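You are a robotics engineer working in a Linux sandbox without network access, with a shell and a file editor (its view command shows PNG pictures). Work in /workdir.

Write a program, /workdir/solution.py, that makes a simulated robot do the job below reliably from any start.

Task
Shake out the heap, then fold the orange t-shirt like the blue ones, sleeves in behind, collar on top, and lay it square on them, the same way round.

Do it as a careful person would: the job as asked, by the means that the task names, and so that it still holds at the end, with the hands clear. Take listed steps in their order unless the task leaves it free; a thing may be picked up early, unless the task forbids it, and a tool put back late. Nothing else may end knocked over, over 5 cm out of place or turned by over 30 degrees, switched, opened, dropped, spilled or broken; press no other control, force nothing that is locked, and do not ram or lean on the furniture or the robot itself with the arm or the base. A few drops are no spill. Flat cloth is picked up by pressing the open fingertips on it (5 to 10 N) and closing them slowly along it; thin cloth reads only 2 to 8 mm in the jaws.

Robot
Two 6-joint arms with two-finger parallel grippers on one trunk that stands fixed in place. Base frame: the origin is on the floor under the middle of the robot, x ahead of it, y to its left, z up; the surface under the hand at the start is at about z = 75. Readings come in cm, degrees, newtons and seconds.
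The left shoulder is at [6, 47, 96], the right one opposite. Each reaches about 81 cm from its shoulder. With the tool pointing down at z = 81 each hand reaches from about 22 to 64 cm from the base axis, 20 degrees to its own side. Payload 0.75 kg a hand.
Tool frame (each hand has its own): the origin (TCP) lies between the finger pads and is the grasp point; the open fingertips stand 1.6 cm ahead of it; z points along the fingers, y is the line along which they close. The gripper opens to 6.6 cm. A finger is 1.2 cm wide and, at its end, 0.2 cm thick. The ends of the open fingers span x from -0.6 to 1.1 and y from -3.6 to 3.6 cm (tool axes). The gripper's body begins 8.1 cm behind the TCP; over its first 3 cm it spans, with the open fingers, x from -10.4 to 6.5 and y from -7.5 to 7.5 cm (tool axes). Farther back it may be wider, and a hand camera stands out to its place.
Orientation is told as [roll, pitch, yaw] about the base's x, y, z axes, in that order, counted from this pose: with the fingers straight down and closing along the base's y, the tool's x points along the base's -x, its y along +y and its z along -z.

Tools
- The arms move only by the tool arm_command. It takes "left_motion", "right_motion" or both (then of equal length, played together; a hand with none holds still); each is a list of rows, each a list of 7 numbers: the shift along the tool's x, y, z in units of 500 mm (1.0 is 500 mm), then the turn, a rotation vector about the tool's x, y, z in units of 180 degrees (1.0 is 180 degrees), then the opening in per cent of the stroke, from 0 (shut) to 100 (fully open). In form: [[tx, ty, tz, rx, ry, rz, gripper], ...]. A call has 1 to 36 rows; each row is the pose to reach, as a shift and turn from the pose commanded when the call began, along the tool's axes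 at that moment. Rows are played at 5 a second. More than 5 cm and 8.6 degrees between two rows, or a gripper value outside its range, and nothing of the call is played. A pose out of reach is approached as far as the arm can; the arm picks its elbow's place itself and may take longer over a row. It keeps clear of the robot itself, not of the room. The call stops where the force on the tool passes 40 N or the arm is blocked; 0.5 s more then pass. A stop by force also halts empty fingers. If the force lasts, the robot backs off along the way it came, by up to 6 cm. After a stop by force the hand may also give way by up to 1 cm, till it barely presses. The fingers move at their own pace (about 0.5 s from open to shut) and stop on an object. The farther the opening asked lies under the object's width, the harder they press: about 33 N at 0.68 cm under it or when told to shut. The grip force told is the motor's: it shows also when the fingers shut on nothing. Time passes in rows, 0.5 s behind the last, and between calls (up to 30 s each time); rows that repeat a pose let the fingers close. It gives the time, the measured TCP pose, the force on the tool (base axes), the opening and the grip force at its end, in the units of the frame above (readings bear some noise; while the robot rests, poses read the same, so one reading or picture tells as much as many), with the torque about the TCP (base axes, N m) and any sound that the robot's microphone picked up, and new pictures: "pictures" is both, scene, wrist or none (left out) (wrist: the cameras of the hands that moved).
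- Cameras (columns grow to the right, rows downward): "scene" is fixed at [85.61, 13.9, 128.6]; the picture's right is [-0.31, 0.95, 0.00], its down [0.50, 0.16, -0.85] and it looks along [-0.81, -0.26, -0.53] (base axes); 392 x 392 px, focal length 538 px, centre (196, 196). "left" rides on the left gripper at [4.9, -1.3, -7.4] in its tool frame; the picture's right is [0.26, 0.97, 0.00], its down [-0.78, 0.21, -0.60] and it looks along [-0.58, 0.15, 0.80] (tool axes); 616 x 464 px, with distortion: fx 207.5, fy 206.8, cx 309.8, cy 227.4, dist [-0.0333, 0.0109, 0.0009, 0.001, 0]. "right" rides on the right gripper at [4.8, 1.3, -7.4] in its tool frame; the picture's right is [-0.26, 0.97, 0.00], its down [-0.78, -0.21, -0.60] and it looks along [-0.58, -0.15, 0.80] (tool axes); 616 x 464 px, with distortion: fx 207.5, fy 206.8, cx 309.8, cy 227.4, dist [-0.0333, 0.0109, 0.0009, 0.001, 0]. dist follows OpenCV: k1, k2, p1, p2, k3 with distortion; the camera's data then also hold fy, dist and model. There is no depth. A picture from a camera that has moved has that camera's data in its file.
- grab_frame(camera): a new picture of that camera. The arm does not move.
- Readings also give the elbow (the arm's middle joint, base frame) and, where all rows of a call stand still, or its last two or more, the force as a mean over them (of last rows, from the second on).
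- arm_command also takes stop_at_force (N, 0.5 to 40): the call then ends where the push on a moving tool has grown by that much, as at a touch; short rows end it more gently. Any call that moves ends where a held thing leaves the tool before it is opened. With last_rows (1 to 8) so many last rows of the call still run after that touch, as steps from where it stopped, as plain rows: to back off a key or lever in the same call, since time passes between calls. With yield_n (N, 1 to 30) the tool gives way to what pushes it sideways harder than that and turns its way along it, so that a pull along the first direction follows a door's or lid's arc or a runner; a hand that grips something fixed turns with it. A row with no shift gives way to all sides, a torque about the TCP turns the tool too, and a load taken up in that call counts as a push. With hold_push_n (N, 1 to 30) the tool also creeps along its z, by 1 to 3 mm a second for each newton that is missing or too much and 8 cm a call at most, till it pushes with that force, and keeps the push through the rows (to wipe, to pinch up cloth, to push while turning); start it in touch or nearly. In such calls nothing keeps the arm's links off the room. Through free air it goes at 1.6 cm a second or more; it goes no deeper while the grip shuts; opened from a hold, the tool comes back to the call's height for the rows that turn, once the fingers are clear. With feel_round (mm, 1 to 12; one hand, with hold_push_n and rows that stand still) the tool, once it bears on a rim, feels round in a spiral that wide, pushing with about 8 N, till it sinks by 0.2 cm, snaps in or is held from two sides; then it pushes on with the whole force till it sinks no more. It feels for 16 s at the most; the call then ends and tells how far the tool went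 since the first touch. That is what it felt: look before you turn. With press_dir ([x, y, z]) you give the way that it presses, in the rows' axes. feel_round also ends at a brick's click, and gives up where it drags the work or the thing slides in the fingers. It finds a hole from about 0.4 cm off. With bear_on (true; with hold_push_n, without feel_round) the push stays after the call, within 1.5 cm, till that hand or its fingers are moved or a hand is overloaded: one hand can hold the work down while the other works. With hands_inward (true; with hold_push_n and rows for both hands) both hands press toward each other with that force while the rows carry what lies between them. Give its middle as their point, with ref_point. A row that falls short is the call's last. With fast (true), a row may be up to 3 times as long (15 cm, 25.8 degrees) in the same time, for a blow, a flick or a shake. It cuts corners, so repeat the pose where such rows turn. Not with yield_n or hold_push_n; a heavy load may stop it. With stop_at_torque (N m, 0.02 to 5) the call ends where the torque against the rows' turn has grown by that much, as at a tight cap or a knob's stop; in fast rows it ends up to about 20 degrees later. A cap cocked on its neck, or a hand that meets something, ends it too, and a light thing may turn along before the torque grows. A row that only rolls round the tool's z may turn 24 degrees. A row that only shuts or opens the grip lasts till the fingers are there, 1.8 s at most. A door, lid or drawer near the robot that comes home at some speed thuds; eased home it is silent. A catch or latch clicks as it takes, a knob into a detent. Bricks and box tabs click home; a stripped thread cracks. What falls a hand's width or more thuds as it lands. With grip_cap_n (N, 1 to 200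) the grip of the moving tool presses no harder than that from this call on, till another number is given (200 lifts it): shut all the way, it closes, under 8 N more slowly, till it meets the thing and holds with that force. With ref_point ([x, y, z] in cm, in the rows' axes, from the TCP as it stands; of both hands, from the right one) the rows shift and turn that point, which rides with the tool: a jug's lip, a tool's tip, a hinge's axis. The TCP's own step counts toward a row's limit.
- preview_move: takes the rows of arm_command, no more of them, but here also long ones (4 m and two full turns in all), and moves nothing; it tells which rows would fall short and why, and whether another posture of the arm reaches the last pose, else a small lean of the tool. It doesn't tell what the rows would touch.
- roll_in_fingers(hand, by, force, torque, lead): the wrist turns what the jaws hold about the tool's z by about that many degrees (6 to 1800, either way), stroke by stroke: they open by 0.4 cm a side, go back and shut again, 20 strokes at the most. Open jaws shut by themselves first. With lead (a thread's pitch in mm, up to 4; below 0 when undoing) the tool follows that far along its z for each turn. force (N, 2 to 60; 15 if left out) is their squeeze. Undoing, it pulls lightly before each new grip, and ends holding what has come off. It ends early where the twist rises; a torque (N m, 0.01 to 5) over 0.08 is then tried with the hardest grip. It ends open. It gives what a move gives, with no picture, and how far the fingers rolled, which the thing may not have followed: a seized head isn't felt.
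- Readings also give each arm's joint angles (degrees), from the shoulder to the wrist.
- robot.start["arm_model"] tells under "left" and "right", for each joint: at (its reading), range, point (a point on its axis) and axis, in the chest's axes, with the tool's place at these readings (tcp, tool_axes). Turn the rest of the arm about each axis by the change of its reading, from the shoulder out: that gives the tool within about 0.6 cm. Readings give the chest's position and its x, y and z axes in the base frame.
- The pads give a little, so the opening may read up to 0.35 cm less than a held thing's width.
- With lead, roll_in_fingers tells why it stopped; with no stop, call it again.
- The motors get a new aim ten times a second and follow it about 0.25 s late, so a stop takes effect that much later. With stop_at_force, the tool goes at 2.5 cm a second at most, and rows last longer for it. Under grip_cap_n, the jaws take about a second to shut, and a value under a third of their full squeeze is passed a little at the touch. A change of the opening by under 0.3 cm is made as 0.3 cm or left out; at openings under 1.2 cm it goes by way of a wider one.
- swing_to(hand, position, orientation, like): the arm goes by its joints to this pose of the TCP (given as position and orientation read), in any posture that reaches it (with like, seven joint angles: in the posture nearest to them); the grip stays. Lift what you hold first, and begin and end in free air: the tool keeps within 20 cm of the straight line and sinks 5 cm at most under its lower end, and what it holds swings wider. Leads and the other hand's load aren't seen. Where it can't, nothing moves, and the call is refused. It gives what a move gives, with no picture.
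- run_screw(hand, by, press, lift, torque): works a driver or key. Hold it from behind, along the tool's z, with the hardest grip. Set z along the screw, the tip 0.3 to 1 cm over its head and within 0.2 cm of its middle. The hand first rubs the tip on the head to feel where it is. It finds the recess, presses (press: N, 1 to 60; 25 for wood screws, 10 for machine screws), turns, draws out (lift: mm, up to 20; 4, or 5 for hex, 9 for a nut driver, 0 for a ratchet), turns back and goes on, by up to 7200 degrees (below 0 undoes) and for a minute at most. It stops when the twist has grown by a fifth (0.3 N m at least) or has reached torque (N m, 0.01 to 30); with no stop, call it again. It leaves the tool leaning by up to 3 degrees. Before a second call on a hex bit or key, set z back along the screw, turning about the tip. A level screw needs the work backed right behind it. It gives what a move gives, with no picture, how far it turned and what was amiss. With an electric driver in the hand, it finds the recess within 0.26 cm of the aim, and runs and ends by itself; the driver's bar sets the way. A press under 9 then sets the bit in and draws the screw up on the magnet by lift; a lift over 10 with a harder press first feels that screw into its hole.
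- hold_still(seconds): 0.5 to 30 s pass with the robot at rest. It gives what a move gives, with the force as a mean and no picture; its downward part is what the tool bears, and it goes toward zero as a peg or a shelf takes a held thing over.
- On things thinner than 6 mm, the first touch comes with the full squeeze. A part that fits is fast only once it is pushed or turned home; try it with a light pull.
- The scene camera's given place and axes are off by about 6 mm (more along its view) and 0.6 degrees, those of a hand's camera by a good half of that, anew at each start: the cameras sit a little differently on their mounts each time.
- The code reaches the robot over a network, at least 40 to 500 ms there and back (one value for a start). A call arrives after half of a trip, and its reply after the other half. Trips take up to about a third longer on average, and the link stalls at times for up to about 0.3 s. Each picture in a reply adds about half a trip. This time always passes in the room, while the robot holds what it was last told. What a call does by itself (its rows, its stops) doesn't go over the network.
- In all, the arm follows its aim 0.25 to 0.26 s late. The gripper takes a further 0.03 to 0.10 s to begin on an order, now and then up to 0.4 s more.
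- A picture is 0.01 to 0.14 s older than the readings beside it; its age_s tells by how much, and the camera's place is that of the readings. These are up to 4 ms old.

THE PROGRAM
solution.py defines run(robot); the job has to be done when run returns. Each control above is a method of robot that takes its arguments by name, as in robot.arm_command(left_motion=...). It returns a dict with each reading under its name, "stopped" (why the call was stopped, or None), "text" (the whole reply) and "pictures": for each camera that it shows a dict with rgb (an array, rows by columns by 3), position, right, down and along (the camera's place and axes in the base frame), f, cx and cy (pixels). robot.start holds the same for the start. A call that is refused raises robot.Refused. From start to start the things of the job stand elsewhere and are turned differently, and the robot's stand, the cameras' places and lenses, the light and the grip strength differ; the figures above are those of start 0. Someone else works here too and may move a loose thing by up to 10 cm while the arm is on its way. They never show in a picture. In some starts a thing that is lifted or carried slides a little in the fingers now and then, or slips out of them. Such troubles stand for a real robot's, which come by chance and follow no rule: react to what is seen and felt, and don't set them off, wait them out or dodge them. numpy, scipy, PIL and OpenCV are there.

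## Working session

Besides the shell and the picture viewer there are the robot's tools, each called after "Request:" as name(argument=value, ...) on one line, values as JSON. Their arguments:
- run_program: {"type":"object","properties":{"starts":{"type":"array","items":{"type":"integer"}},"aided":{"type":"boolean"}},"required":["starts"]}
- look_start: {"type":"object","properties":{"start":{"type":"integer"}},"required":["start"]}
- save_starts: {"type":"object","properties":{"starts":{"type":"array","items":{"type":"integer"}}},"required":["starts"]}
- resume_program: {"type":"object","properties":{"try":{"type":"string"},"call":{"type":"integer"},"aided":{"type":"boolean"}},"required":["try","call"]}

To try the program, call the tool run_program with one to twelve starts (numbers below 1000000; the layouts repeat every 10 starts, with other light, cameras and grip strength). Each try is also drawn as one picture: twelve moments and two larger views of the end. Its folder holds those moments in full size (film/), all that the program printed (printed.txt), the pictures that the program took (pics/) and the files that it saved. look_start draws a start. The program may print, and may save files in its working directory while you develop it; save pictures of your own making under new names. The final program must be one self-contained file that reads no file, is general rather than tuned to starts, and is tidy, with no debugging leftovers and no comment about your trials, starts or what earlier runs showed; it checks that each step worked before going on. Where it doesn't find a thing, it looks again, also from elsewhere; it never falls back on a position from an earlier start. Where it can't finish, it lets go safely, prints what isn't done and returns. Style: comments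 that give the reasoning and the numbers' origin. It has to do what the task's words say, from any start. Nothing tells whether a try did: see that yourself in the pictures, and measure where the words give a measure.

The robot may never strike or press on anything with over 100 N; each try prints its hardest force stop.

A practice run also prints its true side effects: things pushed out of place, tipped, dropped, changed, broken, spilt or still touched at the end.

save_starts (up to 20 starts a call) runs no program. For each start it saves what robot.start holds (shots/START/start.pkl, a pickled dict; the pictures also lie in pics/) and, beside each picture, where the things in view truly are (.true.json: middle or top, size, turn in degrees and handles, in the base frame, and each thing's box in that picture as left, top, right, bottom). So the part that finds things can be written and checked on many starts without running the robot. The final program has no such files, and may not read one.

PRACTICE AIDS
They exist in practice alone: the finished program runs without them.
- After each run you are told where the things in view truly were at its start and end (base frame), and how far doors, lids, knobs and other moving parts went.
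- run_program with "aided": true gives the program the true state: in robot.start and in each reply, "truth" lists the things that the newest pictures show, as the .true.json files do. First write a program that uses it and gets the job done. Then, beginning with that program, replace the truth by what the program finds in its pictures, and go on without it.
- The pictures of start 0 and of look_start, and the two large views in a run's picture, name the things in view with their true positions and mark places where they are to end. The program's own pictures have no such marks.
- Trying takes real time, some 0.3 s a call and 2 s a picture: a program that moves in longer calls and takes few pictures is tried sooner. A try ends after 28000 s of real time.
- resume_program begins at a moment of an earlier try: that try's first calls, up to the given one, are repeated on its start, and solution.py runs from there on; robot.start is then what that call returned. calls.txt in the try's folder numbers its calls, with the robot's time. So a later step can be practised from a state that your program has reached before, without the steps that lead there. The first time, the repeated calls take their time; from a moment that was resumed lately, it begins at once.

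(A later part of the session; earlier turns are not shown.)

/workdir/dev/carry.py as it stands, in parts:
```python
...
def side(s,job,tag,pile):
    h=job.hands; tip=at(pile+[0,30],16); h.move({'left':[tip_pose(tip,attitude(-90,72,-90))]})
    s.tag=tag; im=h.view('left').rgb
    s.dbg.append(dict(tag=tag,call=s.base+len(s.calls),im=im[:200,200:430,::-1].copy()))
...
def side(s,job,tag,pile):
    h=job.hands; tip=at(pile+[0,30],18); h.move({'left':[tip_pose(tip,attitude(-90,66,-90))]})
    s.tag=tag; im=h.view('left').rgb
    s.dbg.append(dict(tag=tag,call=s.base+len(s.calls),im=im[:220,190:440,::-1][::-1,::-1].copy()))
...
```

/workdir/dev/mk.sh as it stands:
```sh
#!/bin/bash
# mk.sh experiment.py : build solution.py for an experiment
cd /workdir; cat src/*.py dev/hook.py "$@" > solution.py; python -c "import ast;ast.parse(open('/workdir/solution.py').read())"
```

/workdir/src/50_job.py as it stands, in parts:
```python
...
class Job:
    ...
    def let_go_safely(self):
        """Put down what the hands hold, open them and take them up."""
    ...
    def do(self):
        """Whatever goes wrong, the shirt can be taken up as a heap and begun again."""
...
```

```bash
cd /workdir; cat src/27_shirt.py src/28_packet.py src/29_tow.py src/30_calib.py
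```

```text
# ---------------------------------------------------------------- the shirt

@dataclass(frozen=True)
class Frame:
    """Axes on the table: u points to a garment's collar, v to the left of that."""
    origin: np.ndarray
    angle: float

    @property
    def u(self):
        return heading(self.angle)

    @property
    def v(self):
        return heading(self.angle + 90)

    def place(self, uv):
        return self.origin + np.asarray(uv, float) @ np.array([self.u, self.v])

    def local(self, xy):
        return (np.asarray(xy, float) - self.origin) @ np.array([self.u, self.v]).T


def mirror(half):
    """A whole outline from its left half."""
    half = np.array(half, float)
    return np.vstack([half, half[::-1] * [1, -1]])


# The outline of the shirt laid flat, as (u, v) in cm from the middle between
# the collar's tips: nape, collar's tip, shoulder seam, the cuff's upper and
# lower corners, armpit, the hem's corner.
SHIRT = mirror([(-1.5, 2.0), (0, 4.2), (-3.1, 10.8), (-9.3, 20.3), (-15.4, 16.3), (-14.0, 12.4), (-33.5, 12.4)])
LENGTH = 33.5


def outline(mask):
    """Table coordinates along the mask's outline."""
    contours = cv2.findContours(np.uint8(mask), cv2.RETR_EXTERNAL, cv2.CHAIN_APPROX_NONE)[0]
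    return MAP.place(max(contours, key=len)[:, 0])


def along_polygon(polygon):
    """Points about 1 cm apart on a polygon's sides, and the outward normals there."""
    points, normals = [], []
    for a, b in zip(polygon, np.roll(polygon, -1, 0)):
        count = round(np.linalg.norm(b - a))
        points += [a + (b - a) * (i + 0.5) / count for i in range(count)]
        normals += [unit([(b - a)[1], (a - b)[0]])] * count
    return np.array(points), np.array(normals)


class Lay:
    """How the shirt lies: the flat pattern, placed so that most of its edge meets the outline.

    A folded-over part only takes away from the outline, so the cloth has to
    lie inside the pattern, while the pattern may well stand out beyond it.
    """

    EDGE, NORMALS = along_polygon(SHIRT)

    def __init__(self, sight):
        self.mask = sight.piece("orange")
        self.cloth = MAP.xy[self.mask]
        self.distance = cv2.GaussianBlur(MAP.distance(self.mask), (0, 0), 2)
        self.outward = -np.dstack(np.gradient(self.distance)) * MAP.per_cm
        self.frame = max((self.refined(frame) for frame in self.guesses()), key=self.score)
        self.matched, self.off = self.meets(self.frame)[:2]
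        pattern = MAP.draw(self.frame.place(SHIRT))
        self.overlap = area(pattern & self.mask) / area(pattern | self.mask)
        inner = MAP.distance(self.mask) < -1.0
        self.face_up = area(inner & (sight.votes["yellow"] > 0.5 * sight.seen)) > 3

    def guesses(self):
        """The best few placings of a coarse search over all turns and shifts."""
        centre = self.cloth.mean(0)
        grid = Grid(centre[0] + np.array([-45, 45]), centre[1] + np.array([-45, 45]), 1.5)
        cloth = MAP.sample(self.mask, grid.xy)
        # Summed over the pattern, the Laplacian gives the length of shared edge.
        worth = 0.2 * cloth - 5.5 * cv2.Laplacian(cv2.GaussianBlur(cloth, (0, 0), 1.5), -1)
        small = Grid((-24, 24), (-24, 24), 1.5)
        found = []
        for angle in range(0, 360, 5):
            frame = Frame(0.5 * LENGTH * heading(angle), angle)
            scores = cv2.matchTemplate(worth, np.float32(small.draw(frame.place(SHIRT))), cv2.TM_CCORR)
            _, score, _, corner = cv2.minMaxLoc(scores)
            found.append((score, Frame(frame.origin + grid.place(corner) - 24, angle)))
        return [frame for _, frame in sorted(found, key=lambda f: -f[0])[:16]]

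    def meets(self, frame):
        """For each point of the pattern's edge: how well the outline runs there, and how far off."""
        points = frame.place(self.EDGE)
        normals = frame.place(self.NORMALS) - frame.origin
        off = MAP.sample(self.distance, points)
        facing = sum(MAP.sample(self.outward[..., i], points) * normals[:, i] for i in range(2))
        return np.exp(-(off / 1.3) ** 2) * np.clip(2 * facing - 1, 0, 1), off, points, normals

    def refined(self, frame):
        for _ in range(12):
            weight, off, points, normals = self.meets(frame)
            arms = points - frame.origin
            jac = np.c_[normals, arms[:, 0] * normals[:, 1] - arms[:, 1] * normals[:, 0]]
            step = np.linalg.solve(jac.T @ (weight[:, None] * jac) + np.diag([1, 1, 100]),
                                   -jac.T @ (weight * off))
            frame = Frame(frame.origin + step[:2], wrap(frame.angle + np.degrees(step[2])))
        return frame

    def score(self, frame):
        beyond = self.mask & (MAP.distance(MAP.draw(frame.place(SHIRT))) > 1.0)
        return self.meets(frame)[0].sum() - 0.3 * area(beyond)

    def edge_at(self, uv, outward):
        """The place where the outline crosses the line through uv in this direction."""
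        steps = np.arange(-4, 4, 0.1)
        line = self.frame.place(uv + steps[:, None] * unit(outward))
        inside = np.flatnonzero(MAP.sample(self.distance, line) < 0)
        if not len(inside):
            raise OutOfReach("the shirt's edge is not where its pattern has it")
        return line[inside[-1]]

    def shows(self, u, v):
        """Whether the outline follows the pattern round both (u, v) and (u, -v)."""
        near = [np.linalg.norm(self.EDGE - (u, side * v), axis=1) < 2.5 for side in (1, -1)]
        return (self.score(self.frame) > 38 and self.overlap > 0.5
                and all(np.abs(self.off[part]).mean() < 1.6 for part in near))

    @property
    def shows_shoulders(self):
        return self.shows(-2.5, 9.5)

    @property
    def shows_hem(self):
        return self.shows(-LENGTH, 10.5)

    def flat(self, slack):
        """The body has to match closely; the sleeves are tubes and may be short by slack."""
        sleeve = np.abs(self.EDGE[:, 1]) > 12.5
        return (self.overlap > 0.89 and np.abs(self.off[~sleeve]).max() < 2.2
                and np.abs(self.off[sleeve]).max() < slack)

    @property
    def centre(self):
        return self.frame.place((-LENGTH / 2, 0))


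class Packet:
    """A folded shirt that lies face up: its height, its axes and its outline.

    The print lies next to the fold, so it tells which end has the collar. The
    views agree on it only at its true height, which gives that height.
    """

    def __init__(self, views, colour, heights):
        sights = [Sight(views, height) for height in heights]
        prints = [sight.print_on(colour) for sight in sights]
        best = int(np.argmax([area(mask) for mask in prints]))
        if area(prints[best]) < 10:
            raise Trouble(f"no print shows on the {colour} shirt")
        self.top = heights[best]
        # Its edges are rounded, and stand out most 1 cm under the top.
        both = np.uint8(Sight(views, self.top - 1).piece(colour) | prints[best])
        self.mask = largest_piece(cv2.morphologyEx(both, cv2.MORPH_CLOSE, disc(1.4)) > 0)
        cloth, star = MAP.xy[self.mask], MAP.xy[prints[best]].mean(0)
        toward = azimuth(cloth.mean(0) - star)
        # Of all turns, the one in which the outline fills its box best.
        frames = [Frame(cloth.mean(0), toward + off) for off in np.arange(-40, 40)]
        frame = min(frames, key=lambda f: np.prod(np.diff(self.bounds(f), axis=0)))
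        low, high = self.bounds(frame)
        self.frame, self.size = Frame(frame.place((low + high) / 2), frame.angle), high - low
        self.star = self.frame.local(star)

    def neat(self, model):
        """Whether it has the model's size, fills its box and shows its print in the middle.

        The blue shirts' collars are so rounded that they measure 0.6 cm short.
        """
        return (np.abs(self.size - model.size - (0.6, 0)).max() < 2.2
                and area(self.mask) > 0.86 * self.size.prod() and abs(self.star[1]) < 1.7)

    @property
    def collar_out(self):
        """The collar's end lies 12.3 cm from the print's middle; flipped back, 10 at the most."""
        return self.size[0] / 2 - self.star[0] > 10.9

    def corners(self):
        return self.frame.place(self.size / 2 * [[1, 1], [1, -1], [-1, -1], [-1, 1]])

    def gap(self, xy):
        """How far these places lie outside its box; below zero inside it."""
        return (np.abs(self.frame.local(xy)) - self.size / 2).max(-1)

    def bounds(self, frame):
        """Lower and upper (u, v) of the box round it, less bumps of 1 % of its area."""
        low, high = np.percentile(frame.local(MAP.xy[self.mask][::3]), [1, 99], axis=0)
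        return np.array([low, high]) + np.outer([-0.02, 0.02], high - low)


# ---------------------------------------------------------------- towing

class Tow:
    """A way to draw a folded shirt along by a corner of its fold.

    Hung from one hand it would close into a cone. Drawn flat it keeps its shape
    and follows like a trailer, and corner first it rides up the pile's edges as
    a bow does.
    """

    # A plate drawn at d from its middle turns about a point (d^2 + r^2) / d
    # behind the pinch, r being its radius of gyration: here d = 9 and r = 7.
    AXLE = 14.5

    def __init__(self, packet, pinch):
        self.packet, self.pinch = packet, pinch
        self.lead = azimuth(pinch)

    def axle(self, frame):
        return frame.place(self.pinch - self.AXLE * unit(self.pinch))

    def turned(self, frame, degrees):
        """The packet's frame, turned about the pinch."""
        angle = frame.angle + degrees
        return Frame(frame.place(self.pinch) - Frame(np.zeros(2), angle).place(self.pinch), angle)

    def way(self, goal, first, last, straight):
        """The packet's frames while its axle runs along a Bezier curve and then straight on."""
        start = self.packet.frame
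        a, b = heading(start.angle + self.lead), heading(goal.angle + self.lead)
        end = self.axle(goal) - straight * b
        points = np.array([self.axle(start), self.axle(start) + first * a, end - last * b, end])
        t = np.linspace(0, 1, 25)[:, None]
        axles = np.hstack([(1 - t) ** 3, 3 * t * (1 - t) ** 2, 3 * t * t * (1 - t), t ** 3]) @ points
        ahead = np.hstack([(1 - t) ** 2, 2 * t * (1 - t), t * t]) @ np.diff(points, axis=0)
        axles = np.vstack([axles, np.linspace(end, self.axle(goal), 8)[1:]])
        angles = [azimuth(v) - self.lead for v in [*ahead, *[b] * 7]]
        return [Frame(axle - self.axle(Frame(np.zeros(2), angle)), angle) for axle, angle in zip(axles, angles)]

    def cost(self, frames, room, pile, shoulder):
        """How much a way crowds other things, pulls sideways, or meets the pile askew."""
        rim = self.packet.size / 2 * list(itertools.product((-1, 0, 1), repeat=2))
        rims = np.array([frame.place(rim) for frame in frames])
        pinches = np.array([frame.place(self.pinch) for frame in frames])
        angles = np.array([frame.angle for frame in frames])
        steps = np.linalg.norm(np.diff(pinches, axis=0), axis=1)
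        crowded = np.maximum(3 - MAP.sample(room, rims), 0).max(1)
        askew = np.maximum(-pile.gap(rims), 0).max(1) * np.abs(wrap(angles - angles[-1])) / 90
        stretch = np.maximum(np.linalg.norm(pinches - shoulder, axis=1) - 68, 0)
        sideways = np.radians(wrap(np.diff(angles))) * self.AXLE / np.maximum(steps, 1e-3)
        return steps @ (0.3 + 3 * sideways ** 4 + (crowded ** 2 + 2 * askew ** 2 + 0.2 * stretch ** 2)[1:])

    def best_way(self, goal, *scene):
        ways = (self.way(goal, *shape) for shape in
                itertools.product(range(4, 45, 5), range(4, 45, 5), (8, 14, 20, 26)))
        return min(ways, key=lambda frames: self.cost(frames, *scene))

    def poses(self, frames, yaw, heights):
        """The hand's poses, 3 cm apart, from this yaw on; heights go by the way still to go."""
        places = np.array([frame.place(self.pinch) for frame in frames[::-1]])
        to_go = np.r_[0, np.cumsum(np.linalg.norm(np.diff(places, axis=0), axis=1))]
        yaws = yaw + np.unwrap([frame.angle - frames[0].angle for frame in frames], period=360)[::-1]
        marks = np.arange(0, to_go[-1] - 2, 3)[::-1]
        xs, ys, yaws = (np.interp(marks, to_go, values) for values in (*places.T, yaws))
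        return [tip_pose(at((x, y), height), attitude(turned))
                for x, y, turned, height in zip(xs, ys, yaws, np.interp(marks, *np.transpose(heights)))]


# ---------------------------------------------------------------- calibration
# The readings are off by degrees, which is centimetres on the table. Most of
# it is a fixed offset in each joint, so it can be found from the wood grain
# and marks of the table top, which have to coincide in all views.

def table_features(view):
    """Places and SIFT descriptors of marks on the table top."""
    grey = np.log(cv2.cvtColor(view.rgb, cv2.COLOR_RGB2GRAY) + 8.0)
    cloth = cv2.dilate(np.uint8(view.colours["orange"] | view.colours["blue"]), np.ones((7, 7)))
    top, usable = view.from_above([grey, view.clear * (1 - cloth)])
    usable = np.float32((usable > 0.99) & (view.slant() < 1.5))
    # Dividing by the local contrast takes out shadows and brings up faint grain.
    level = cv2.GaussianBlur(top * usable, (0, 0), 7) / (cv2.GaussianBlur(usable, (0, 0), 7) + 1e-3)
    detail = (top - level) * usable
    detail /= np.sqrt(cv2.GaussianBlur(detail ** 2, (0, 0), 10)) + 0.015
    image = np.uint8(np.clip(128 + 45 * detail, 0, 255))
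    sift = cv2.SIFT_create(contrastThreshold=0.02, edgeThreshold=15)
    found = sift.detect(image, cv2.erode(np.uint8(usable), np.ones((9, 9))))
    # All top views have the same heading, so the descriptors stay upright.
    upright = [cv2.KeyPoint(x, y, k.size, 0, k.response, k.octave)
               for (x, y), k in {k.pt: k for k in found if k.size > 2.2}.items()]
    if not upright:
        return np.zeros((0, 2)), np.zeros((0, 128), np.float32)
    upright, descriptors = sift.compute(image, upright)
    return MAP.place([k.pt for k in upright]), descriptors


def matching_marks(first, second, radius):
    """Pairs of places at which two views show the same mark."""
    (xy_a, looks_a), (xy_b, looks_b) = first, second
    if min(len(xy_a), len(xy_b)) < 10:
        return None
    unlike = ((looks_a ** 2).sum(1)[:, None] + (looks_b ** 2).sum(1) - 2 * looks_a @ looks_b.T)
    unlike[np.linalg.norm(xy_a[:, None] - xy_b, axis=2) > radius] = 1e9
    each = np.arange(len(xy_a))
    best, second_best = np.argpartition(unlike, 1, axis=1)[:, :2].T
    # Lowe's ratio test (0.8), and each must be the other's best match.
    good = ((unlike[each, best] < 0.64 * unlike[each, second_best])
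            & (unlike[each, best] < 330 ** 2) & (unlike.argmin(0)[best] == each))
    a, b = xy_a[good], xy_b[best[good]]
    if len(a) < 8:
        return None
    fitting = cv2.findHomography(a, b, cv2.RANSAC, 0.25)[1].ravel() > 0
    return (a[fitting], b[fitting]) if fitting.sum() >= 8 else None


def calibrate(arms, views):
    """Fit the arms' errors; returns the marks used and their median miss in pixels."""
    spread = np.concatenate([arm.ERROR_SPREAD for arm in arms])

    def take_up(x):
        for arm, errors in zip(arms, np.split(x * spread, len(arms))):
            arm.errors = errors
        for view in views:
            view.locate()

    def misses(x, pairs):
        take_up(x)
        result = []
        for a, b, rays_a, rays_b in pairs:
            rays = rays_a @ a.axes.T
            marks = a.p + rays * ((TABLE_Z - a.p[2]) / rays[:, 2:])
            result.append((b.rays_to(marks[:, :2]) - rays_b) * b.lens[0, 0])
        return np.vstack(result)

    x = np.concatenate([arm.errors for arm in arms]) / spread
    # 6 degrees on each of two views 45 cm up make 10 cm; then a finer round.
    for radius in (10.0, 1.5):
        take_up(x)
        features = [table_features(view) for view in views]
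        pairs = []
        for (a, marks_a), (b, marks_b) in itertools.combinations(zip(views, features), 2):
            found = matching_marks(marks_a, marks_b, radius)
            if found:
                pairs.append((a, b, a.rays_to(found[0]), b.rays_to(found[1])))
        if not pairs:
            return 0, np.inf
        for _ in range(10):
            miss = misses(x, pairs)
            jac = np.stack([(misses(x + 1e-3 * e, pairs) - miss).ravel() / 1e-3
                            for e in np.eye(len(x))], 1)
            size = np.linalg.norm(miss, axis=1)
            scale = max(0.5, 1.5 * np.median(size))
            # Cauchy weights drop shadows and things that stand above the top.
            weight = np.repeat(1 / (scale ** 2 + size ** 2) / 2, 3)
            x = x - np.linalg.solve(jac.T @ (weight[:, None] * jac) + np.eye(len(x)),
                                    jac.T @ (weight * miss.ravel()) + x)
    size = np.linalg.norm(misses(x, pairs), axis=1)
    return int((size < 1.5).sum()), float(np.median(size))
```

```bash
cd /workdir; cat src/40_body.py src/45_hands.py; cat dev/hook.py dev/carry.py dev/brief.sh
```

```text
# ---------------------------------------------------------------- moving

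class Body:
    """Both arms. Moves are planned in true places and sent in the readings' terms."""

    def __init__(self, robot):
        self.robot, self.reply = robot, robot.start
        self.arms = {hand: Arm(self.reply["arm_model"][hand], self.reply["chest position"],
                               self.reply["chest axes"]) for hand in HANDS}
        self.opening = {hand: self.width(hand) for hand in HANDS}

    def width(self, hand):
        return self.reply[hand + "_gripper_width"]

    def angles(self, hand):
        return np.radians(self.reply[hand + "_joint angles"])[self.arms[hand].joints]

    def reading(self, hand):
        """Place and axes of the TCP as the robot has them."""
        return self.arms[hand].forward(self.angles(hand))[:2]

    def pose(self, hand):
        """Where the hand truly is, with the opening that it was last told."""
        arm, q = self.arms[hand], self.angles(hand)
        p, axes = arm.forward(q + arm.errors[:6])[:2]
        return Pose(p + arm.errors[12:], axes, self.opening[hand])

    def rows(self, hand, way, counts, long_way):
        """Readings (place, axes, opening) along a way; None if a joint would pass its limit."""
        arm, q = self.arms[hand], self.angles(hand)
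        result = []
        for leg, (a, b, count) in enumerate(zip(way, way[1:], counts)):
            for part in np.arange(1, count + 1) / count:
                pose = arm.eased(blend(a, b, part, long_way and leg == 0))
                q = arm.readings_for(pose, q)
                if q is None:
                    return None
                p, axes = arm.forward(q)[:2]
                result.append((p + stand_lack(p, axes) * UP, axes, pose.opening))
        return result

    def plan(self, ways, step, fast):
        """Rows of equal number for the hands, each within the limits of one row."""
        ways = {hand: [self.pose(hand), *way] for hand, way in ways.items()}
        degrees = 25.0 if fast else 8.4
        counts = np.full(len(next(iter(ways.values()))) - 1, 12)
        long_way = {hand: self.rows(hand, way, counts, False) is None for hand, way in ways.items()}
        for attempt in range(8):
            rows = {hand: self.rows(hand, way, counts, long_way[hand]) for hand, way in ways.items()}
            size = np.zeros(counts.sum())
            for hand, poses in rows.items():
                if poses is None:
                    raise Trouble(f"the {hand} hand cannot reach {np.round(ways[hand][-1].tip)}")
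                start = self.reading(hand)
                for i, (a, b) in enumerate(zip([start, *poses], poses)):
                    size[i] = max(size[i], np.linalg.norm(b[0] - a[0]) / step,
                                  np.degrees(np.linalg.norm(rotvec(a[1].T @ b[1]))) / degrees)
            worst = np.maximum.reduceat(size, np.cumsum(counts) - counts)
            if attempt and worst.max() <= 1:
                return rows
            needed = np.clip(np.ceil(counts * worst), 1, 90).astype(int)
            counts = np.maximum(counts, needed) if attempt else needed
        raise Trouble("the way has a jump in it")

    def play(self, rows, **options):
        """Send rows that are given from the present pose; a call takes 36 at the most."""
        origin = {hand: self.reading(hand) for hand in rows}
        for first in range(0, len(next(iter(rows.values()))), 36):
            motions = {}
            for hand, poses in rows.items():
                p0, axes0 = origin[hand][:2]
                batch = poses[first:first + 36]
                motions[hand + "_motion"] = [
                    np.r_[axes0.T @ (p - p0) / 50, rotvec(axes0.T @ axes) / np.pi,
                          np.clip(100 * opening / STROKE, 0, 100)].tolist()
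                    for p, axes, opening in batch]
                origin[hand], self.opening[hand] = batch[-1], batch[-1][2]
            try:
                self.reply = self.robot.arm_command(**motions, pictures="none", **options)
            except self.robot.Refused as refusal:
                raise Trouble(f"a move was refused ({refusal})") from refusal
            if self.reply["stopped"]:
                raise Trouble(f"a move was stopped ({self.reply['stopped']})")

    def move(self, ways, step=4.8, rest=0, fast=False):
        """Take the hands through their poses together, step cm to a row of 0.2 s.

        Each move starts from the measured pose, so it also makes up for the
        sag and lag that the last one left.
        """
        rows = self.plan(ways, step, fast)
        self.play({hand: poses + poses[-1:] * rest for hand, poses in rows.items()},
                  **({"fast": True} if fast else {}))
        for hand, poses in rows.items():
            if np.linalg.norm(self.reading(hand)[0] - poses[-1][0]) > 4.5:
                raise Trouble(f"the {hand} hand has not arrived")

    def grip(self, openings, **options):
        """Keep the hands where they are and run their fingers through these openings."""
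        self.play({hand: [(*self.reading(hand), opening) for opening in steps]
                   for hand, steps in openings.items()}, **options)

    def view(self, hand):
        picture = self.robot.grab_frame(camera=hand)["pictures"][hand]
        return View(picture, self.arms[hand], self.angles(hand))


# ---------------------------------------------------------------- hands on cloth

EMPTY = 0.1      # shut on nothing the jaws read 0.0, on two layers 0.2


def yaw_of(axes):
    """The yaw of a tool attitude, whichever way it leans."""
    return azimuth(-(turn(swing(axes[:, 2], -UP)) @ axes)[:, 0])


@dataclass(frozen=True)
class Bite:
    """A pinch across an edge: one finger depth cm inside it, the other outside."""
    edge: np.ndarray
    inward: float
    depth: float = 2.2
    opening: float = 3.4


class Hands(Body):
    """Looking at cloth, and picking it up and putting it down."""

    room = None     # map of the distance from the nearest other thing or the table's edge

    @staticmethod
    def mirrored(hand, x, y, z, yaw, lean, toward):
        """A pose given for the right hand, or its mirror image for the left."""
        m = -SIDE[hand]
        return Pose(np.array([x, m * y, z], float), attitude(m * yaw, lean, m * toward))

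    def parked(self, hand):
        return self.mirrored(hand, 30, -36, 108, 30, 10, 30)

    def alone(self, ways):
        """These ways, and for a hand that has none, one that takes it aside."""
        legs = len(next(iter(ways.values())))
        return {hand: ways.get(hand, [self.parked(hand)] * legs) for hand in HANDS}

    def overlook(self, hand, xy, yaw, distance=35, least=12):
        """A pose that points at a place from above, leaning no more than reach needs."""
        arm = self.arms[hand]
        toward = azimuth(xy - arm.shoulder[:2])
        for lean in range(least, 80, 3):
            axes = attitude(yaw, lean, toward)
            pose = tip_pose(at(xy, 0) - distance * axes[:, 2], axes)
            if arm.reaches(pose):
                break
        return pose

    def views_from(self, poses):
        self.move({hand: [pose] for hand, pose in poses.items()}, rest=1)
        return [self.view(hand) for hand in poses]

    def survey(self, centre, size=1.0):
        """Four views round a place. The fingers leave each camera a strip 25 cm deep."""
        views, centre = [], np.clip(centre, (28, -24), (54, 24))
        for spots in ({"left": ((10, 6), -15), "right": ((-10, -6), 15)},
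                      {"left": ((0, 13), -105), "right": ((0, -13), 105)}):
            views += self.views_from({hand: self.overlook(hand, centre + size * np.array(shift), yaw)
                                      for hand, (shift, yaw) in spots.items()})
        return views

    def fits(self, hand, pose, partner=None):
        """Whether a hand can work at this pose, clear of table, stand and partner hand."""
        arm = self.arms[hand]
        if not (arm.reaches(pose) and arm.reaches(pose.moved(4 * UP))):
            return False
        fingers = pose.tip[:2] + np.outer([-0.5, 0.5], pose.opening * pose.axes[:2, 1])
        if pose.tip[2] < TABLE_Z + 1 and MAP.sample(self.room, fingers).min() < 0.5:
            return False
        if bulk(pose)[:, 2].min() < TABLE_Z + 3:
            return False
        if partner is not None:
            gap = partner - pose.tip[:2]
            if ((bulk(pose)[:, :2] - pose.tip[:2]) @ unit(gap)).max() > np.linalg.norm(gap) / 2 - 1.2:
                return False
        q = arm.posture(pose)
        return q is not None and stand_lack(*arm.forward(q)[:2]) == 0

    def stance(self, hand, bite, partner=None, height=0.0, slack=45):
        """The open hand's pose for a bite, and the way that its outer finger closes.

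        It leans only about the closing line, so that both fingertips touch.
        """
        ahead = azimuth(bite.edge - self.arms[hand].shoulder[:2] if partner is None
                        else partner - bite.edge)
        options = [(abs(off) + 0.5 * abs(lean) + 0.15 * abs(wrap(bite.inward + off + side - ahead)),
                    bite.inward + off, side, lean)
                   for off in range(-slack, slack + 1, 15) for side in (90, -90)
                   for lean in range(-25, 41, 5)]
        for _, inward, side, lean in sorted(options):
            middle = bite.edge + heading(inward) * (bite.depth - bite.opening / 2)
            pose = tip_pose(at(middle, height), attitude(inward + side, lean, inward + side), bite.opening)
            if self.fits(hand, pose, partner):
                return pose, heading(inward)
        raise OutOfReach(f"the {hand} hand cannot pinch at {np.round(bite.edge)}")

    def landing(self, hand, xy, yaw, partner):
        """A pose just over a place with about this yaw, so that what is held isn't twisted.

        Near the robot's stand the hand has to stay higher, or tilt away from it.
        """
        options = [(abs(off) + 0.3 * abs(lean) + 8 * height + tilt, yaw + off, lean, height, tilt)
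                   for off in range(-20, 21, 10) for lean in range(-25, 41, 5)
                   for height in (3, 4, 5, 6) for tilt in (0, 12, 24)]
        for _, turned, lean, height, tilt in sorted(options):
            pose = tip_pose(at(xy, height), turn([0, np.radians(tilt), 0]) @ attitude(turned, lean, turned))
            if self.fits(hand, pose, partner):
                return pose
        raise OutOfReach(f"the {hand} hand cannot lay cloth at {np.round(xy)}")

    def pinch(self, stances, clearance=4.0, alone=False):
        """Press the open fingertips down, shut them along the cloth and lift it a little."""
        ways = {hand: [pose.moved((clearance + 5) * UP), pose.moved(clearance * UP)]
                for hand, (pose, _) in stances.items()}
        self.move(self.alone(ways) if alone else ways)
        self.move({hand: [pose.moved(UP)] for hand, (pose, _) in stances.items()}, step=2.5)
        # Told 6 N, the soft joints give 7 to 10.
        self.grip({hand: [pose.opening] * 4 for hand, (pose, _) in stances.items()}, hold_push_n=6)
        # The outer finger goes 70 % of the way, so that it gathers the very edge.
        rows, held = {}, {}
        for hand, (pose, inward) in stances.items():
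            p, axes = self.reading(hand)
            shift = np.r_[0.2 * pose.opening * inward, 0]
            parts = np.minimum(np.arange(1, 8) / 6, 1)
            rows[hand] = [(p + part * shift, axes, (1 - part) * pose.opening) for part in parts]
            held[hand] = pose.moved(shift).opened(0.0)
        self.play(rows)
        self.move({hand: [pose.moved(3 * UP)] for hand, pose in held.items()})
        if not all(self.holds(hand) for hand in held):
            self.let_go({hand: -inward for hand, (_, inward) in stances.items()})
            raise Missed("a pinch caught no cloth")
        return held

    def holds(self, hand):
        return self.opening[hand] == 0 and self.width(hand) >= EMPTY

    def carry(self, ways, **options):
        self.move(ways, **options)
        if not all(self.holds(hand) for hand in ways):
            raise Trouble("the cloth has slipped out of the fingers")

    def shake(self, hands):
        """Two sharp dips of 8 cm, which let folds that cling fall open."""
        self.carry({hand: [self.pose(hand).moved(-8 * dip * UP) for dip in (1, 1, 0, 0) * 2]
                    for hand in hands}, step=14, fast=True, rest=2)

    def turn_over(self, held, ends, apex):
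        """Carry pinched edges over in an arc to their end poses.

        The arc is lower than a half circle, so the fold rolls and nothing is dragged.
        """
        ways = {hand: [] for hand in held}
        for part in np.arange(1, 7) / 6:
            along = (part + (1 - np.cos(np.pi * part)) / 2) / 2
            for hand, way in ways.items():
                pose = blend(held[hand].moved(2 * UP), ends[hand], along)
                way.append(pose.moved((apex - 2) * np.sin(np.pi * part) * UP))
        self.carry(ways, step=3, rest=1)

    def let_go(self, aways, opening=3.0):
        """Open, stroke the pinched edge down the way it should fall, and rise."""
        if not aways:
            return
        self.grip({hand: [opening] for hand in aways})
        self.move({hand: [self.pose(hand).moved(np.r_[away, rise]) for rise in (1.5, 8)]
                   for hand, away in aways.items()}, step=3)

    def rise(self, hand):
        """Open a hand and take it straight up. This needs no plan, so it can always be done."""
        p, axes = self.reading(hand)
        with contextlib.suppress(Trouble):
            self.play({hand: [(p + 3 * max(row, 0) * UP, axes, 4.0) for row in range(-1, 5)]})


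# ======== development hooks (never part of the final file) ========
import pickle, time, os, sys, traceback
np.set_printoptions(precision=1, suppress=True, linewidth=200)
class Spy:
    def __init__(s, robot):
        s.r = robot; s.Refused = robot.Refused; s.log = []; s.calls = []; s.tag = ''; s.truth = robot.start.get('truth')
        s.start = dict(robot.start); s.resumed = 'arm_model' not in robot.start; s.t0 = time.time()
        s.last = s.start; s.body = None; s.lines = []; s.dbg = []; s.base = 0; s.job = None; s.blue = None
        if s.resumed:
            s.start['arm_model'] = pickle.load(open('/workdir/shots/0/start.pkl', 'rb'))['arm_model']
            s.start['chest position'] = [0, 0.01, 96.]; s.start['chest axes'] = np.eye(3).tolist()
    def say(s, *a): s.lines.append('#%d t%.0f ' % (s.base + len(s.calls), s.last['t']) + ' '.join(str(x) for x in a))
    def _keep(s, name, kw, r):
        slim = {k: v for k, v in r.items() if k not in ('pictures', 'truth', 'arm_model')}
        s.calls.append(dict(name=name, kw=kw, reply=slim, tag=s.tag))
        if 'left_position' in r: s.last = r
        if r.get('truth') is not None:
            s.truth = r['truth']
            for t in s.truth:
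                if 'blue' in t.get('name', '') and t['centre'][2] > 77: s.blue = t
        for cam, p in (r.get('pictures') or {}).items():
            p = dict(p); p['rgb'] = cv2.imencode('.jpg', p['rgb'], [cv2.IMWRITE_JPEG_QUALITY, 97, cv2.IMWRITE_JPEG_SAMPLING_FACTOR, cv2.IMWRITE_JPEG_SAMPLING_FACTOR_444])[1]
            s.log.append(dict(tag=s.tag, cam=cam, pic=p, truth=r.get('truth'), call=s.base + len(s.calls), read={k: v for k, v in s.last.items() if k not in ('pictures', 'truth', 'arm_model')}))
        ex = [l for l in r['text'].split('\n') if l.strip() and not l.startswith(('left_', 'right_', 't:', 'chest', 'left joints allow', 'right joints allow'))]
        if ex and name != 'grab_frame': s.say('TEXT', str(ex)[:300])
        return r
    def __getattr__(s, name):
        f = getattr(s.r, name)
        if time.time() - s.t0 > CAP: raise TimeoutError('cap')
        return lambda **kw: s._keep(name, kw, f(**kw))
    def shirt(s):
        for t in s.truth or []:
            if 'orange' in t.get('name', ''): return t
    def note(s, tag, hands=HANDS):
        b = s.body; L = s.last
        s.say(tag, *['| %s tip %s F %s w %.2f' % (h[0], b.pose(h).tip, np.array(L[h + '_force']), b.width(h)) for h in hands])
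    def scene(s, tag):
        s.tag = tag; im = s.grab_frame(camera='scene')['pictures']['scene']['rgb']
        s.dbg.append(dict(tag='scene ' + tag, call=s.base + len(s.calls), im=im[..., ::-1].copy()))
    def shot(s, hand, tag):
        s.tag = tag; im = s.body.view(hand).rgb
        s.dbg.append(dict(tag=hand + ' ' + tag, call=s.base + len(s.calls), im=im[:300, 130:490, ::-1].copy()))
    def mark(s, **k):
        for d in s.dbg[::-1]:
            if 'views' in d: d.setdefault('marks', []).append(k); return
    def save(s):
        pickle.dump(s.log, open('log.pkl', 'wb')); pickle.dump(s.calls, open('calls.pkl', 'wb')); pickle.dump(s.dbg, open('dbg.pkl', 'wb'))
        pickle.dump({h: a.errors for h, a in s.body.arms.items()}, open('cal.pkl', 'wb'))
        pickle.dump({k: v for k, v in vars(s.job).items() if isinstance(v, (np.ndarray, int, float, bool))} | ({'pile_': (s.job.pile.frame.origin, s.job.pile.frame.angle, s.job.pile.size, s.job.pile.top, s.job.pile.star)} if isinstance(s.job.pile, Packet) else {}), open('job.pkl', 'wb'))
        open('log.txt', 'w').write('\n'.join(s.lines) + '\n')
        print('real %.0f s, robot %.0f s, %d calls, %d pictures' % (time.time() - s.t0, s.last['t'], len(s.calls), len(s.log)))
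def wrap_method(cls, name, before=None, after=None):
    f = getattr(cls, name)
    def g(self, *a, **k):
        if before: before(self, *a, **k)
        try: r = f(self, *a, **k)
        except Trouble as e:
            if not getattr(e, 'told', 0): e.told = 1; SPY.say('TROUBLE in', name, e)
            raise
        if after: after(self, r, *a, **k)
        return r
    setattr(cls, name, g)
def instrument(s):
    wrap_method(Body, 'view', after=lambda b, v, h: setattr(v, 'index', len(s.log) - 1))
    def sight(self, r, views, height=0.5):
        s.dbg.append(dict(tag=s.tag, call=s.base + len(s.calls), views=[v.index for v in views], height=height, truth=s.shirt()))
    wrap_method(Sight, '__init__', after=sight)
    def lay(self, r, sight):
        s.mark(poly=self.frame.place(SHIRT), text='s%.0f o%.2f m%.1f%s' % (self.score(self.frame), self.overlap, np.abs(self.off).max(), ' UP' * int(self.face_up)))
        s.say('lay at', self.frame.origin, 'angle %.0f score %.0f overlap %.2f worst %.1f up %d sh %d hem %d' % (self.frame.angle, self.score(self.frame), self.overlap, np.abs(self.off).max(), self.face_up, self.shows_shoulders, self.shows_hem), 'open', (s.shirt() or {}).get('lies_open'))
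    wrap_method(Lay, '__init__', after=lay)
    def pinch(self, stances, **k):
        for h, (p, d) in stances.items():
            s.mark(line=[p.tip[:2] - d * p.opening / 2, p.tip[:2] + d * p.opening / 2])
            s.say('pinch', h, p.tip, 'yaw %.0f lean %.0f' % (yaw_of(p.axes), np.degrees(np.arccos(-p.axes[2, 2]))))
    wrap_method(Hands, 'pinch', before=pinch, after=lambda self, r, st, **k: s.note('pinched', st))
    wrap_method(Job, 'foldable', after=lambda self, r, *a: r or s.say('PRINT not foldable'))
    wrap_method(Hands, 'let_go', before=lambda self, aw, *a, **k: s.note('let go', aw))
    for n in [n for n in vars(Job) if not n.startswith('_') and callable(getattr(Job, n)) and n not in QUIET]:
        def before(self, *a, n=n, **k): s.tag = n; s.say('>', n)
        wrap_method(Job, n, before=before)
    wrap_method(Job, 'trail', after=lambda self, r, *a: s.say('trail length %.1f' % r[1], s.shirt() and s.shirt()['own_corners']))
    wrap_method(Job, 'fold_half', before=lambda self, f, m: profile(s, f, m))
    wrap_method(Job, 'choose_bench', after=lambda self, r, *a: s.say('bench', self.bench))
QUIET = ('plan_fold', 'plan_half', 'foldable', 'pinch_end', 'look', 'pile_hand', 'note_free', 'floor', 'pile_views', 'hang')
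RESUME = None; CAP = 3000
def run(robot):
    global SPY
    s = SPY = Spy(robot); job = s.job = Job(s); b = s.body = job.hands
    instrument(s); checked(s, job)
    import builtins
    globals()['print'] = lambda *a: (s.say('PRINT', *a), builtins.print(*a) if 'real' in str(a[0]) or 'FAILED' in str(a[0]) else None)
    if RESUME:
        d, s.base = RESUME
        for h, e in pickle.load(open('/workdir/runs/%s/cal.pkl' % d, 'rb')).items(): b.arms[h].errors = e
        vars(job).update(pickle.load(open('/workdir/runs/%s/job.pkl' % d, 'rb')))
        if job.free is not None: job.note_free(job.free)
        if hasattr(job, 'pile_'):
            p = job.pile = Packet.__new__(Packet); o, a, p.size, p.top, p.star = job.pile_; p.frame = Frame(o, a)
        for h in HANDS:
            if b.width(h) < 1.0: b.opening[h] = 0.0
    try: experiment(s, job)
    except Exception as e:
        s.say('FAILED', traceback.format_exc()[-700:] if not isinstance(e, Trouble) else e); print('FAILED', repr(e)[:100])
    finally: s.save()
def profile(s, frame, mask):
    P = frame.local(MAP.xy[mask]); out = []
    for u in (-4, -9, -14, -19, -24, -29, -32):
        q = P[np.abs(P[:, 0] - u) < 0.3, 1]
        out.append('%.1f/%.1f' % (q.max(), q.min()) if len(q) else '-')
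    s.say('profile', *out, 'u %.1f..%.1f' % (P[:, 0].min(), P[:, 0].max()))
    s.mark(poly=frame.place([(0, 8.1), (0, -8.1), (-33.5, -8.1), (-33.5, 8.1)]))
def packet_note(self, r, views, colour, heights):
    s = SPY
    del s.dbg[len(s.dbg) - len(heights) - 1:-1]
    s.dbg[-1]['colour'] = colour; s.dbg[-1]['tag'] = 'packet ' + colour
    s.mark(poly=self.frame.place(self.size / 2 * [[1, 1], [1, -1], [-1, -1], [-1, 1]]), text='%.1fx%.1f top %.1f' % (*self.size, self.top))
    s.say('packet', colour, self.frame.origin, 'angle %.0f' % wrap(self.frame.angle), 'size', self.size, 'top', self.top, 'star', self.star, 'fill %.2f' % (area(self.mask) / self.size.prod()))
wrap_method(Packet, '__init__', after=packet_note)
_pi = Packet.__init__
def _pinit(self, views, colour, heights):
    n = len(SPY.dbg)
    try: _pi(self, views, colour, heights)
    except Trouble: del SPY.dbg[n + 1:]; raise
Packet.__init__ = _pinit

def verdict(s, job):
    t, b = s.shirt(), s.blue
    if not t or not b: return
    F = Frame(np.array(b['centre'][:2]), b['yaw'] + 90)
    s.say('TRUE corners', F.local(np.array(t['corners'])[:, :2]).round(1).tolist(), 'neck', F.local(t['neck'][:2]), 'top', t['top_z'], 'pile seen', F.local(job.pile.frame.origin), '%.0f' % wrap(job.pile.frame.angle - F.angle))
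_pb = Packet.bounds
def checked(s, job):
    def after(self, r, views, colour, heights):
        if colour == 'orange' and heights[0] > 4:
            pile = job.pile; s.mark(poly=pile.corners())
            s.say('edges', (self.bounds(pile.frame) - np.outer([-.5, .5], pile.size)).ravel(), 'turn %.0f' % wrap(self.frame.angle - pile.frame.angle)); verdict(s, job)
    wrap_method(Packet, '__init__', after=after)
def watch(s,job,target,tag,move=True):
    h=job.hands
    if move:
        tip=at((target[0]+2,max(target[1]+30,-14)),20); d=np.array(target)-tip; d[2]+=4
        lean=np.degrees(np.arccos(-unit(d)[2])); h.move({'left':[tip_pose(tip,attitude(azimuth(d)+180,lean,azimuth(d)))]})
    s.tag=tag; im=h.view('left').rgb
    s.dbg.append(dict(tag=tag,call=s.base+len(s.calls),im=im[:200,200:430,::-1][::-1,::-1].copy()))
def side(s,job,tag,pile):
    h=job.hands; tip=at(pile+[0,30],16); h.move({'left':[tip_pose(tip,attitude(-90,72,-90))]})
    s.tag=tag; im=h.view('left').rgb
    s.dbg.append(dict(tag=tag,call=s.base+len(s.calls),im=im[:200,200:430,::-1].copy()))
def prepare(s,job,centre):
    pile=Packet(job.pile_views(),'blue',np.arange(3,4.6,0.5)); job.pile=pile.frame.origin; s.dbg.pop()
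    P=Packet(job.hands.survey(centre,0.5),'orange',np.arange(1,4,0.5)); return P,pile
def judge(s,job,pile):
    V=job.pile_views(pile.frame.origin); Q=Packet(V,'orange',np.arange(5,9,0.5)); s.mark(poly=pile.frame.place(pile.size/2*[[1,1],[1,-1],[-1,-1],[-1,1]]))
    s.say('edges',(Q.bounds(pile.frame)-np.outer([-.5,.5],pile.size)).ravel(),'fill %.2f'%(area(Q.mask)/Q.size.prod()),'top_z',s.shirt()['top_z'])
def hang_lay(s,job,P,pile,uv,rel,depth,opening,length,short,jiggle=0,lean=0):
    hands,hand,F=job.hands,'right',P.frame
    p=F.place(P.size/2*uv); d=heading(F.angle+rel)
    held=hands.pinch({hand:hands.stance(hand,Bite(p,F.angle+rel,depth,opening),slack=0)},clearance=5,alone=True)[hand]
    high=pile.top+length+5
    hands.carry({hand:[tip_pose(at(p+a*d,z),held.axes) for a,z in ((5,10),(0.6*length,high))]},step=3); s.scene('hang')
    yaw=yaw_of(held.axes)+pile.frame.angle-F.angle; d=heading(pile.frame.angle+rel); q=pile.frame.place(pile.size/2*uv)+short*d
    over=lambda a,z,l=0:tip_pose(at(q+a*d,z),attitude(yaw,l,azimuth(d)))
    hands.carry({hand:[over(length,high)]},step=3,rest=3)
    hands.carry({hand:[over(k*length,pile.top+2+z*(length-2),l*lean) for k,z,l in ((1,1,0),(.7,.75,.5))]},step=2.5); side(s,job,'half down',job.pile)
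    hands.carry({hand:[over(k*length,pile.top+2.5+z*(length-2),l*lean) for k,z,l in ((.22,.3,1),(0,0,1))]},step=2.5,rest=1); side(s,job,'down',job.pile)
    if jiggle:
        c=hands.pose(hand); hands.carry({hand:[c.moved(np.r_[k*jiggle*d,0]) for k in (1,-1,1,-1,0)]},step=4.8)
    hands.let_go({hand:-0.5*d},4.5); side(s,job,'free',job.pile)
def top(s,job,tag,xy):
    h=job.hands; h.move({'left':[h.overlook('left',np.array(xy,float),-105,30)]}); s.tag=tag; im=h.view('left').rgb
    s.dbg.append(dict(tag=tag,call=s.base+len(s.calls),im=im[:260,160:460,::-1].copy()))
def tow_path(P,pile,uv,rel,inset,straight,ell=16,k=12):
    """rel: direction from the pinch into the packet, in its own axes"""
    F=P.frame; a0=F.angle+rel+180; a1=pile.frame.angle+rel+180
    p0=F.place(P.size/2*uv)-inset*heading(a0); p1=pile.frame.place(pile.size/2*uv)-inset*heading(a1)
    q0=p0-ell*heading(a0); q3=p1-(ell+straight)*heading(a1)
    q1=q0+k*heading(a0); q2=q3-k*heading(a1)
    t=np.linspace(0,1,15)[:,None]
    Q=(1-t)**3*q0+3*t*(1-t)**2*q1+3*t*t*(1-t)*q2+t**3*q3
    D=unit((1-t)**2*(q1-q0)+2*t*(1-t)*(q2-q1)+t*t*(q3-q2))
    ang=np.degrees(np.unwrap(np.arctan2(D[:,1],D[:,0]))); ang+=a0-ang[0]
    pts=list(zip(Q+ell*D,ang))
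    pts+=[(p1-d*heading(a1),ang[-1]) for d in np.linspace(straight,0,6)[1:]]
    return pts
def tow(s,job,P,pile,uv,rel,depth,opening,inset,straight=12,low=3.5,over=4,k=12,edge=0,brel=0):
    hands,hand,F=job.hands,'right',P.frame
    p=F.place(P.size/2*uv+edge)
    held=hands.pinch({hand:hands.stance(hand,Bite(p,F.angle+brel,depth,opening),slack=15)},clearance=5,alone=True)[hand]
    pts=tow_path(P,pile,uv,rel,inset,straight,k=k); y0=yaw_of(held.axes)-pts[0][1]; way=[]
    for xy,a in pts:
        gap=np.linalg.norm(np.maximum(np.abs(pile.frame.local(xy))-pile.size/2,0))
        z=np.interp(gap,[3,10],[4+over,low]); way.append(tip_pose(at(xy,z),attitude(y0+a)))
    s.say('path',[tuple(np.round(w.tip).astype(int).tolist()) for w in way[::2]])
    way[-1]=way[-1].moved((2.5-over)*UP)
    hands.carry({hand:way[1:8]},step=3); s.scene('turning')
    hands.carry({hand:way[8:13]},step=3); side(s,job,'before',job.pile+[8,22])
    hands.carry({hand:way[13:17]},step=2.5); side(s,job,'climb',job.pile+[3,8])
    hands.carry({hand:way[17:]},step=2.5,rest=1); side(s,job,'down',job.pile)
    hands.let_go({hand:-0.5*heading(pile.frame.angle+rel)},4.0)
def side(s,job,tag,pile):
    h=job.hands; tip=at(pile+[0,30],18); h.move({'left':[tip_pose(tip,attitude(-90,66,-90))]})
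    s.tag=tag; im=h.view('left').rgb
    s.dbg.append(dict(tag=tag,call=s.base+len(s.calls),im=im[:220,190:440,::-1][::-1,::-1].copy()))
def blue(s):
    return [(t['centre'][:2],t['yaw']) for t in s.truth or [] if 'blue' in t['name']]
def mk(o,a,size):
    p=Packet.__new__(Packet); p.frame=Frame(np.array(o,float),a); p.size=np.array(size); return p
def climb(s,job,packet,pinch,heights,straight=None,stops=(),step=2.5):
    """heights: (distance of the pinch from its goal, height)"""
    hands,hand,pile=job.hands,'right',job.pile; goal=pile.frame; held=hands.pose(hand)
    frames=Tow(packet,pinch).best_way(goal,job.room(),pile,hands.arms[hand].shoulder[:2])
    xy=np.array([f.place(pinch) for f in frames]); left=np.r_[np.cumsum(np.linalg.norm(np.diff(xy,axis=0),axis=1)[::-1])[::-1],0]
    yaw=round((yaw_of(held.axes)-packet.frame.angle)/15)*15; ang=np.degrees(np.unwrap(np.radians([f.angle for f in frames])))
    def pose(d): return tip_pose(at([np.interp(-d,-left,xy[:,i]) for i in (0,1)],np.interp(d,*np.array(heights).T)),attitude(yaw+np.interp(-d,-left,ang)))
    ds=list(np.arange(0,left[0]-3,3))[::-1]; way=[]
    s.say('angles',[(d,round(wrap(np.interp(-d,-left,ang)-goal.angle))) for d in (30,24,18,12,6)])
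    for d in ds:
        way.append(pose(d))
        if d in stops or d==0:
            hands.carry({hand:way},step=step+0.9,rest=1); way=[]
            if stops: side(s,job,'%d to go'%d,goal.origin+[3,3]); s.say(d,blue(s))
    hands.let_go({hand:-0.5*goal.u},4.0)
    judge(s,job,pile); s.say(blue(s))
#!/bin/bash
# brief.sh run : one line for each event that matters
for d in /workdir/runs/$1*; do echo "== $(basename $d)"; grep "lay at\|PRINT\|profile\|packet orange\|edges\|TRUE\|> hang_and_lay\|> pick_\|FAILED\|bench" $d/log.txt | grep -v "> choose" | sed 's/ t[0-9]* / /; s/PRINT Trying again://; s/score /s/; s/overlap /o/; s/worst /w/; s/angle /a/; s/lay at //; s/> hang_and_lay/HANG/; s/> pick_from_heap/HEAP/; s/> pick_to_turn/TURN/; s/ open .*//; s/  */ /g' | awk '{ if ($2=="HANG"||$2=="HEAP"||$2=="TURN") printf " -> %s", $2; else printf "\n%s", $0 } END {print ""}' | cut -c1-${2:-150}; done
```

```bash
cd /workdir; cat > dev/y7.py <<'EOF'
ATTEMPTS=1
def experiment(s,job):
    try: job.do()
    finally: job.let_go_safely()
    side(s,job,'side',job.pile.frame.origin)
EOF
dev/mk.sh dev/carry.py dev/y7.py
```

```text
(no output)
```

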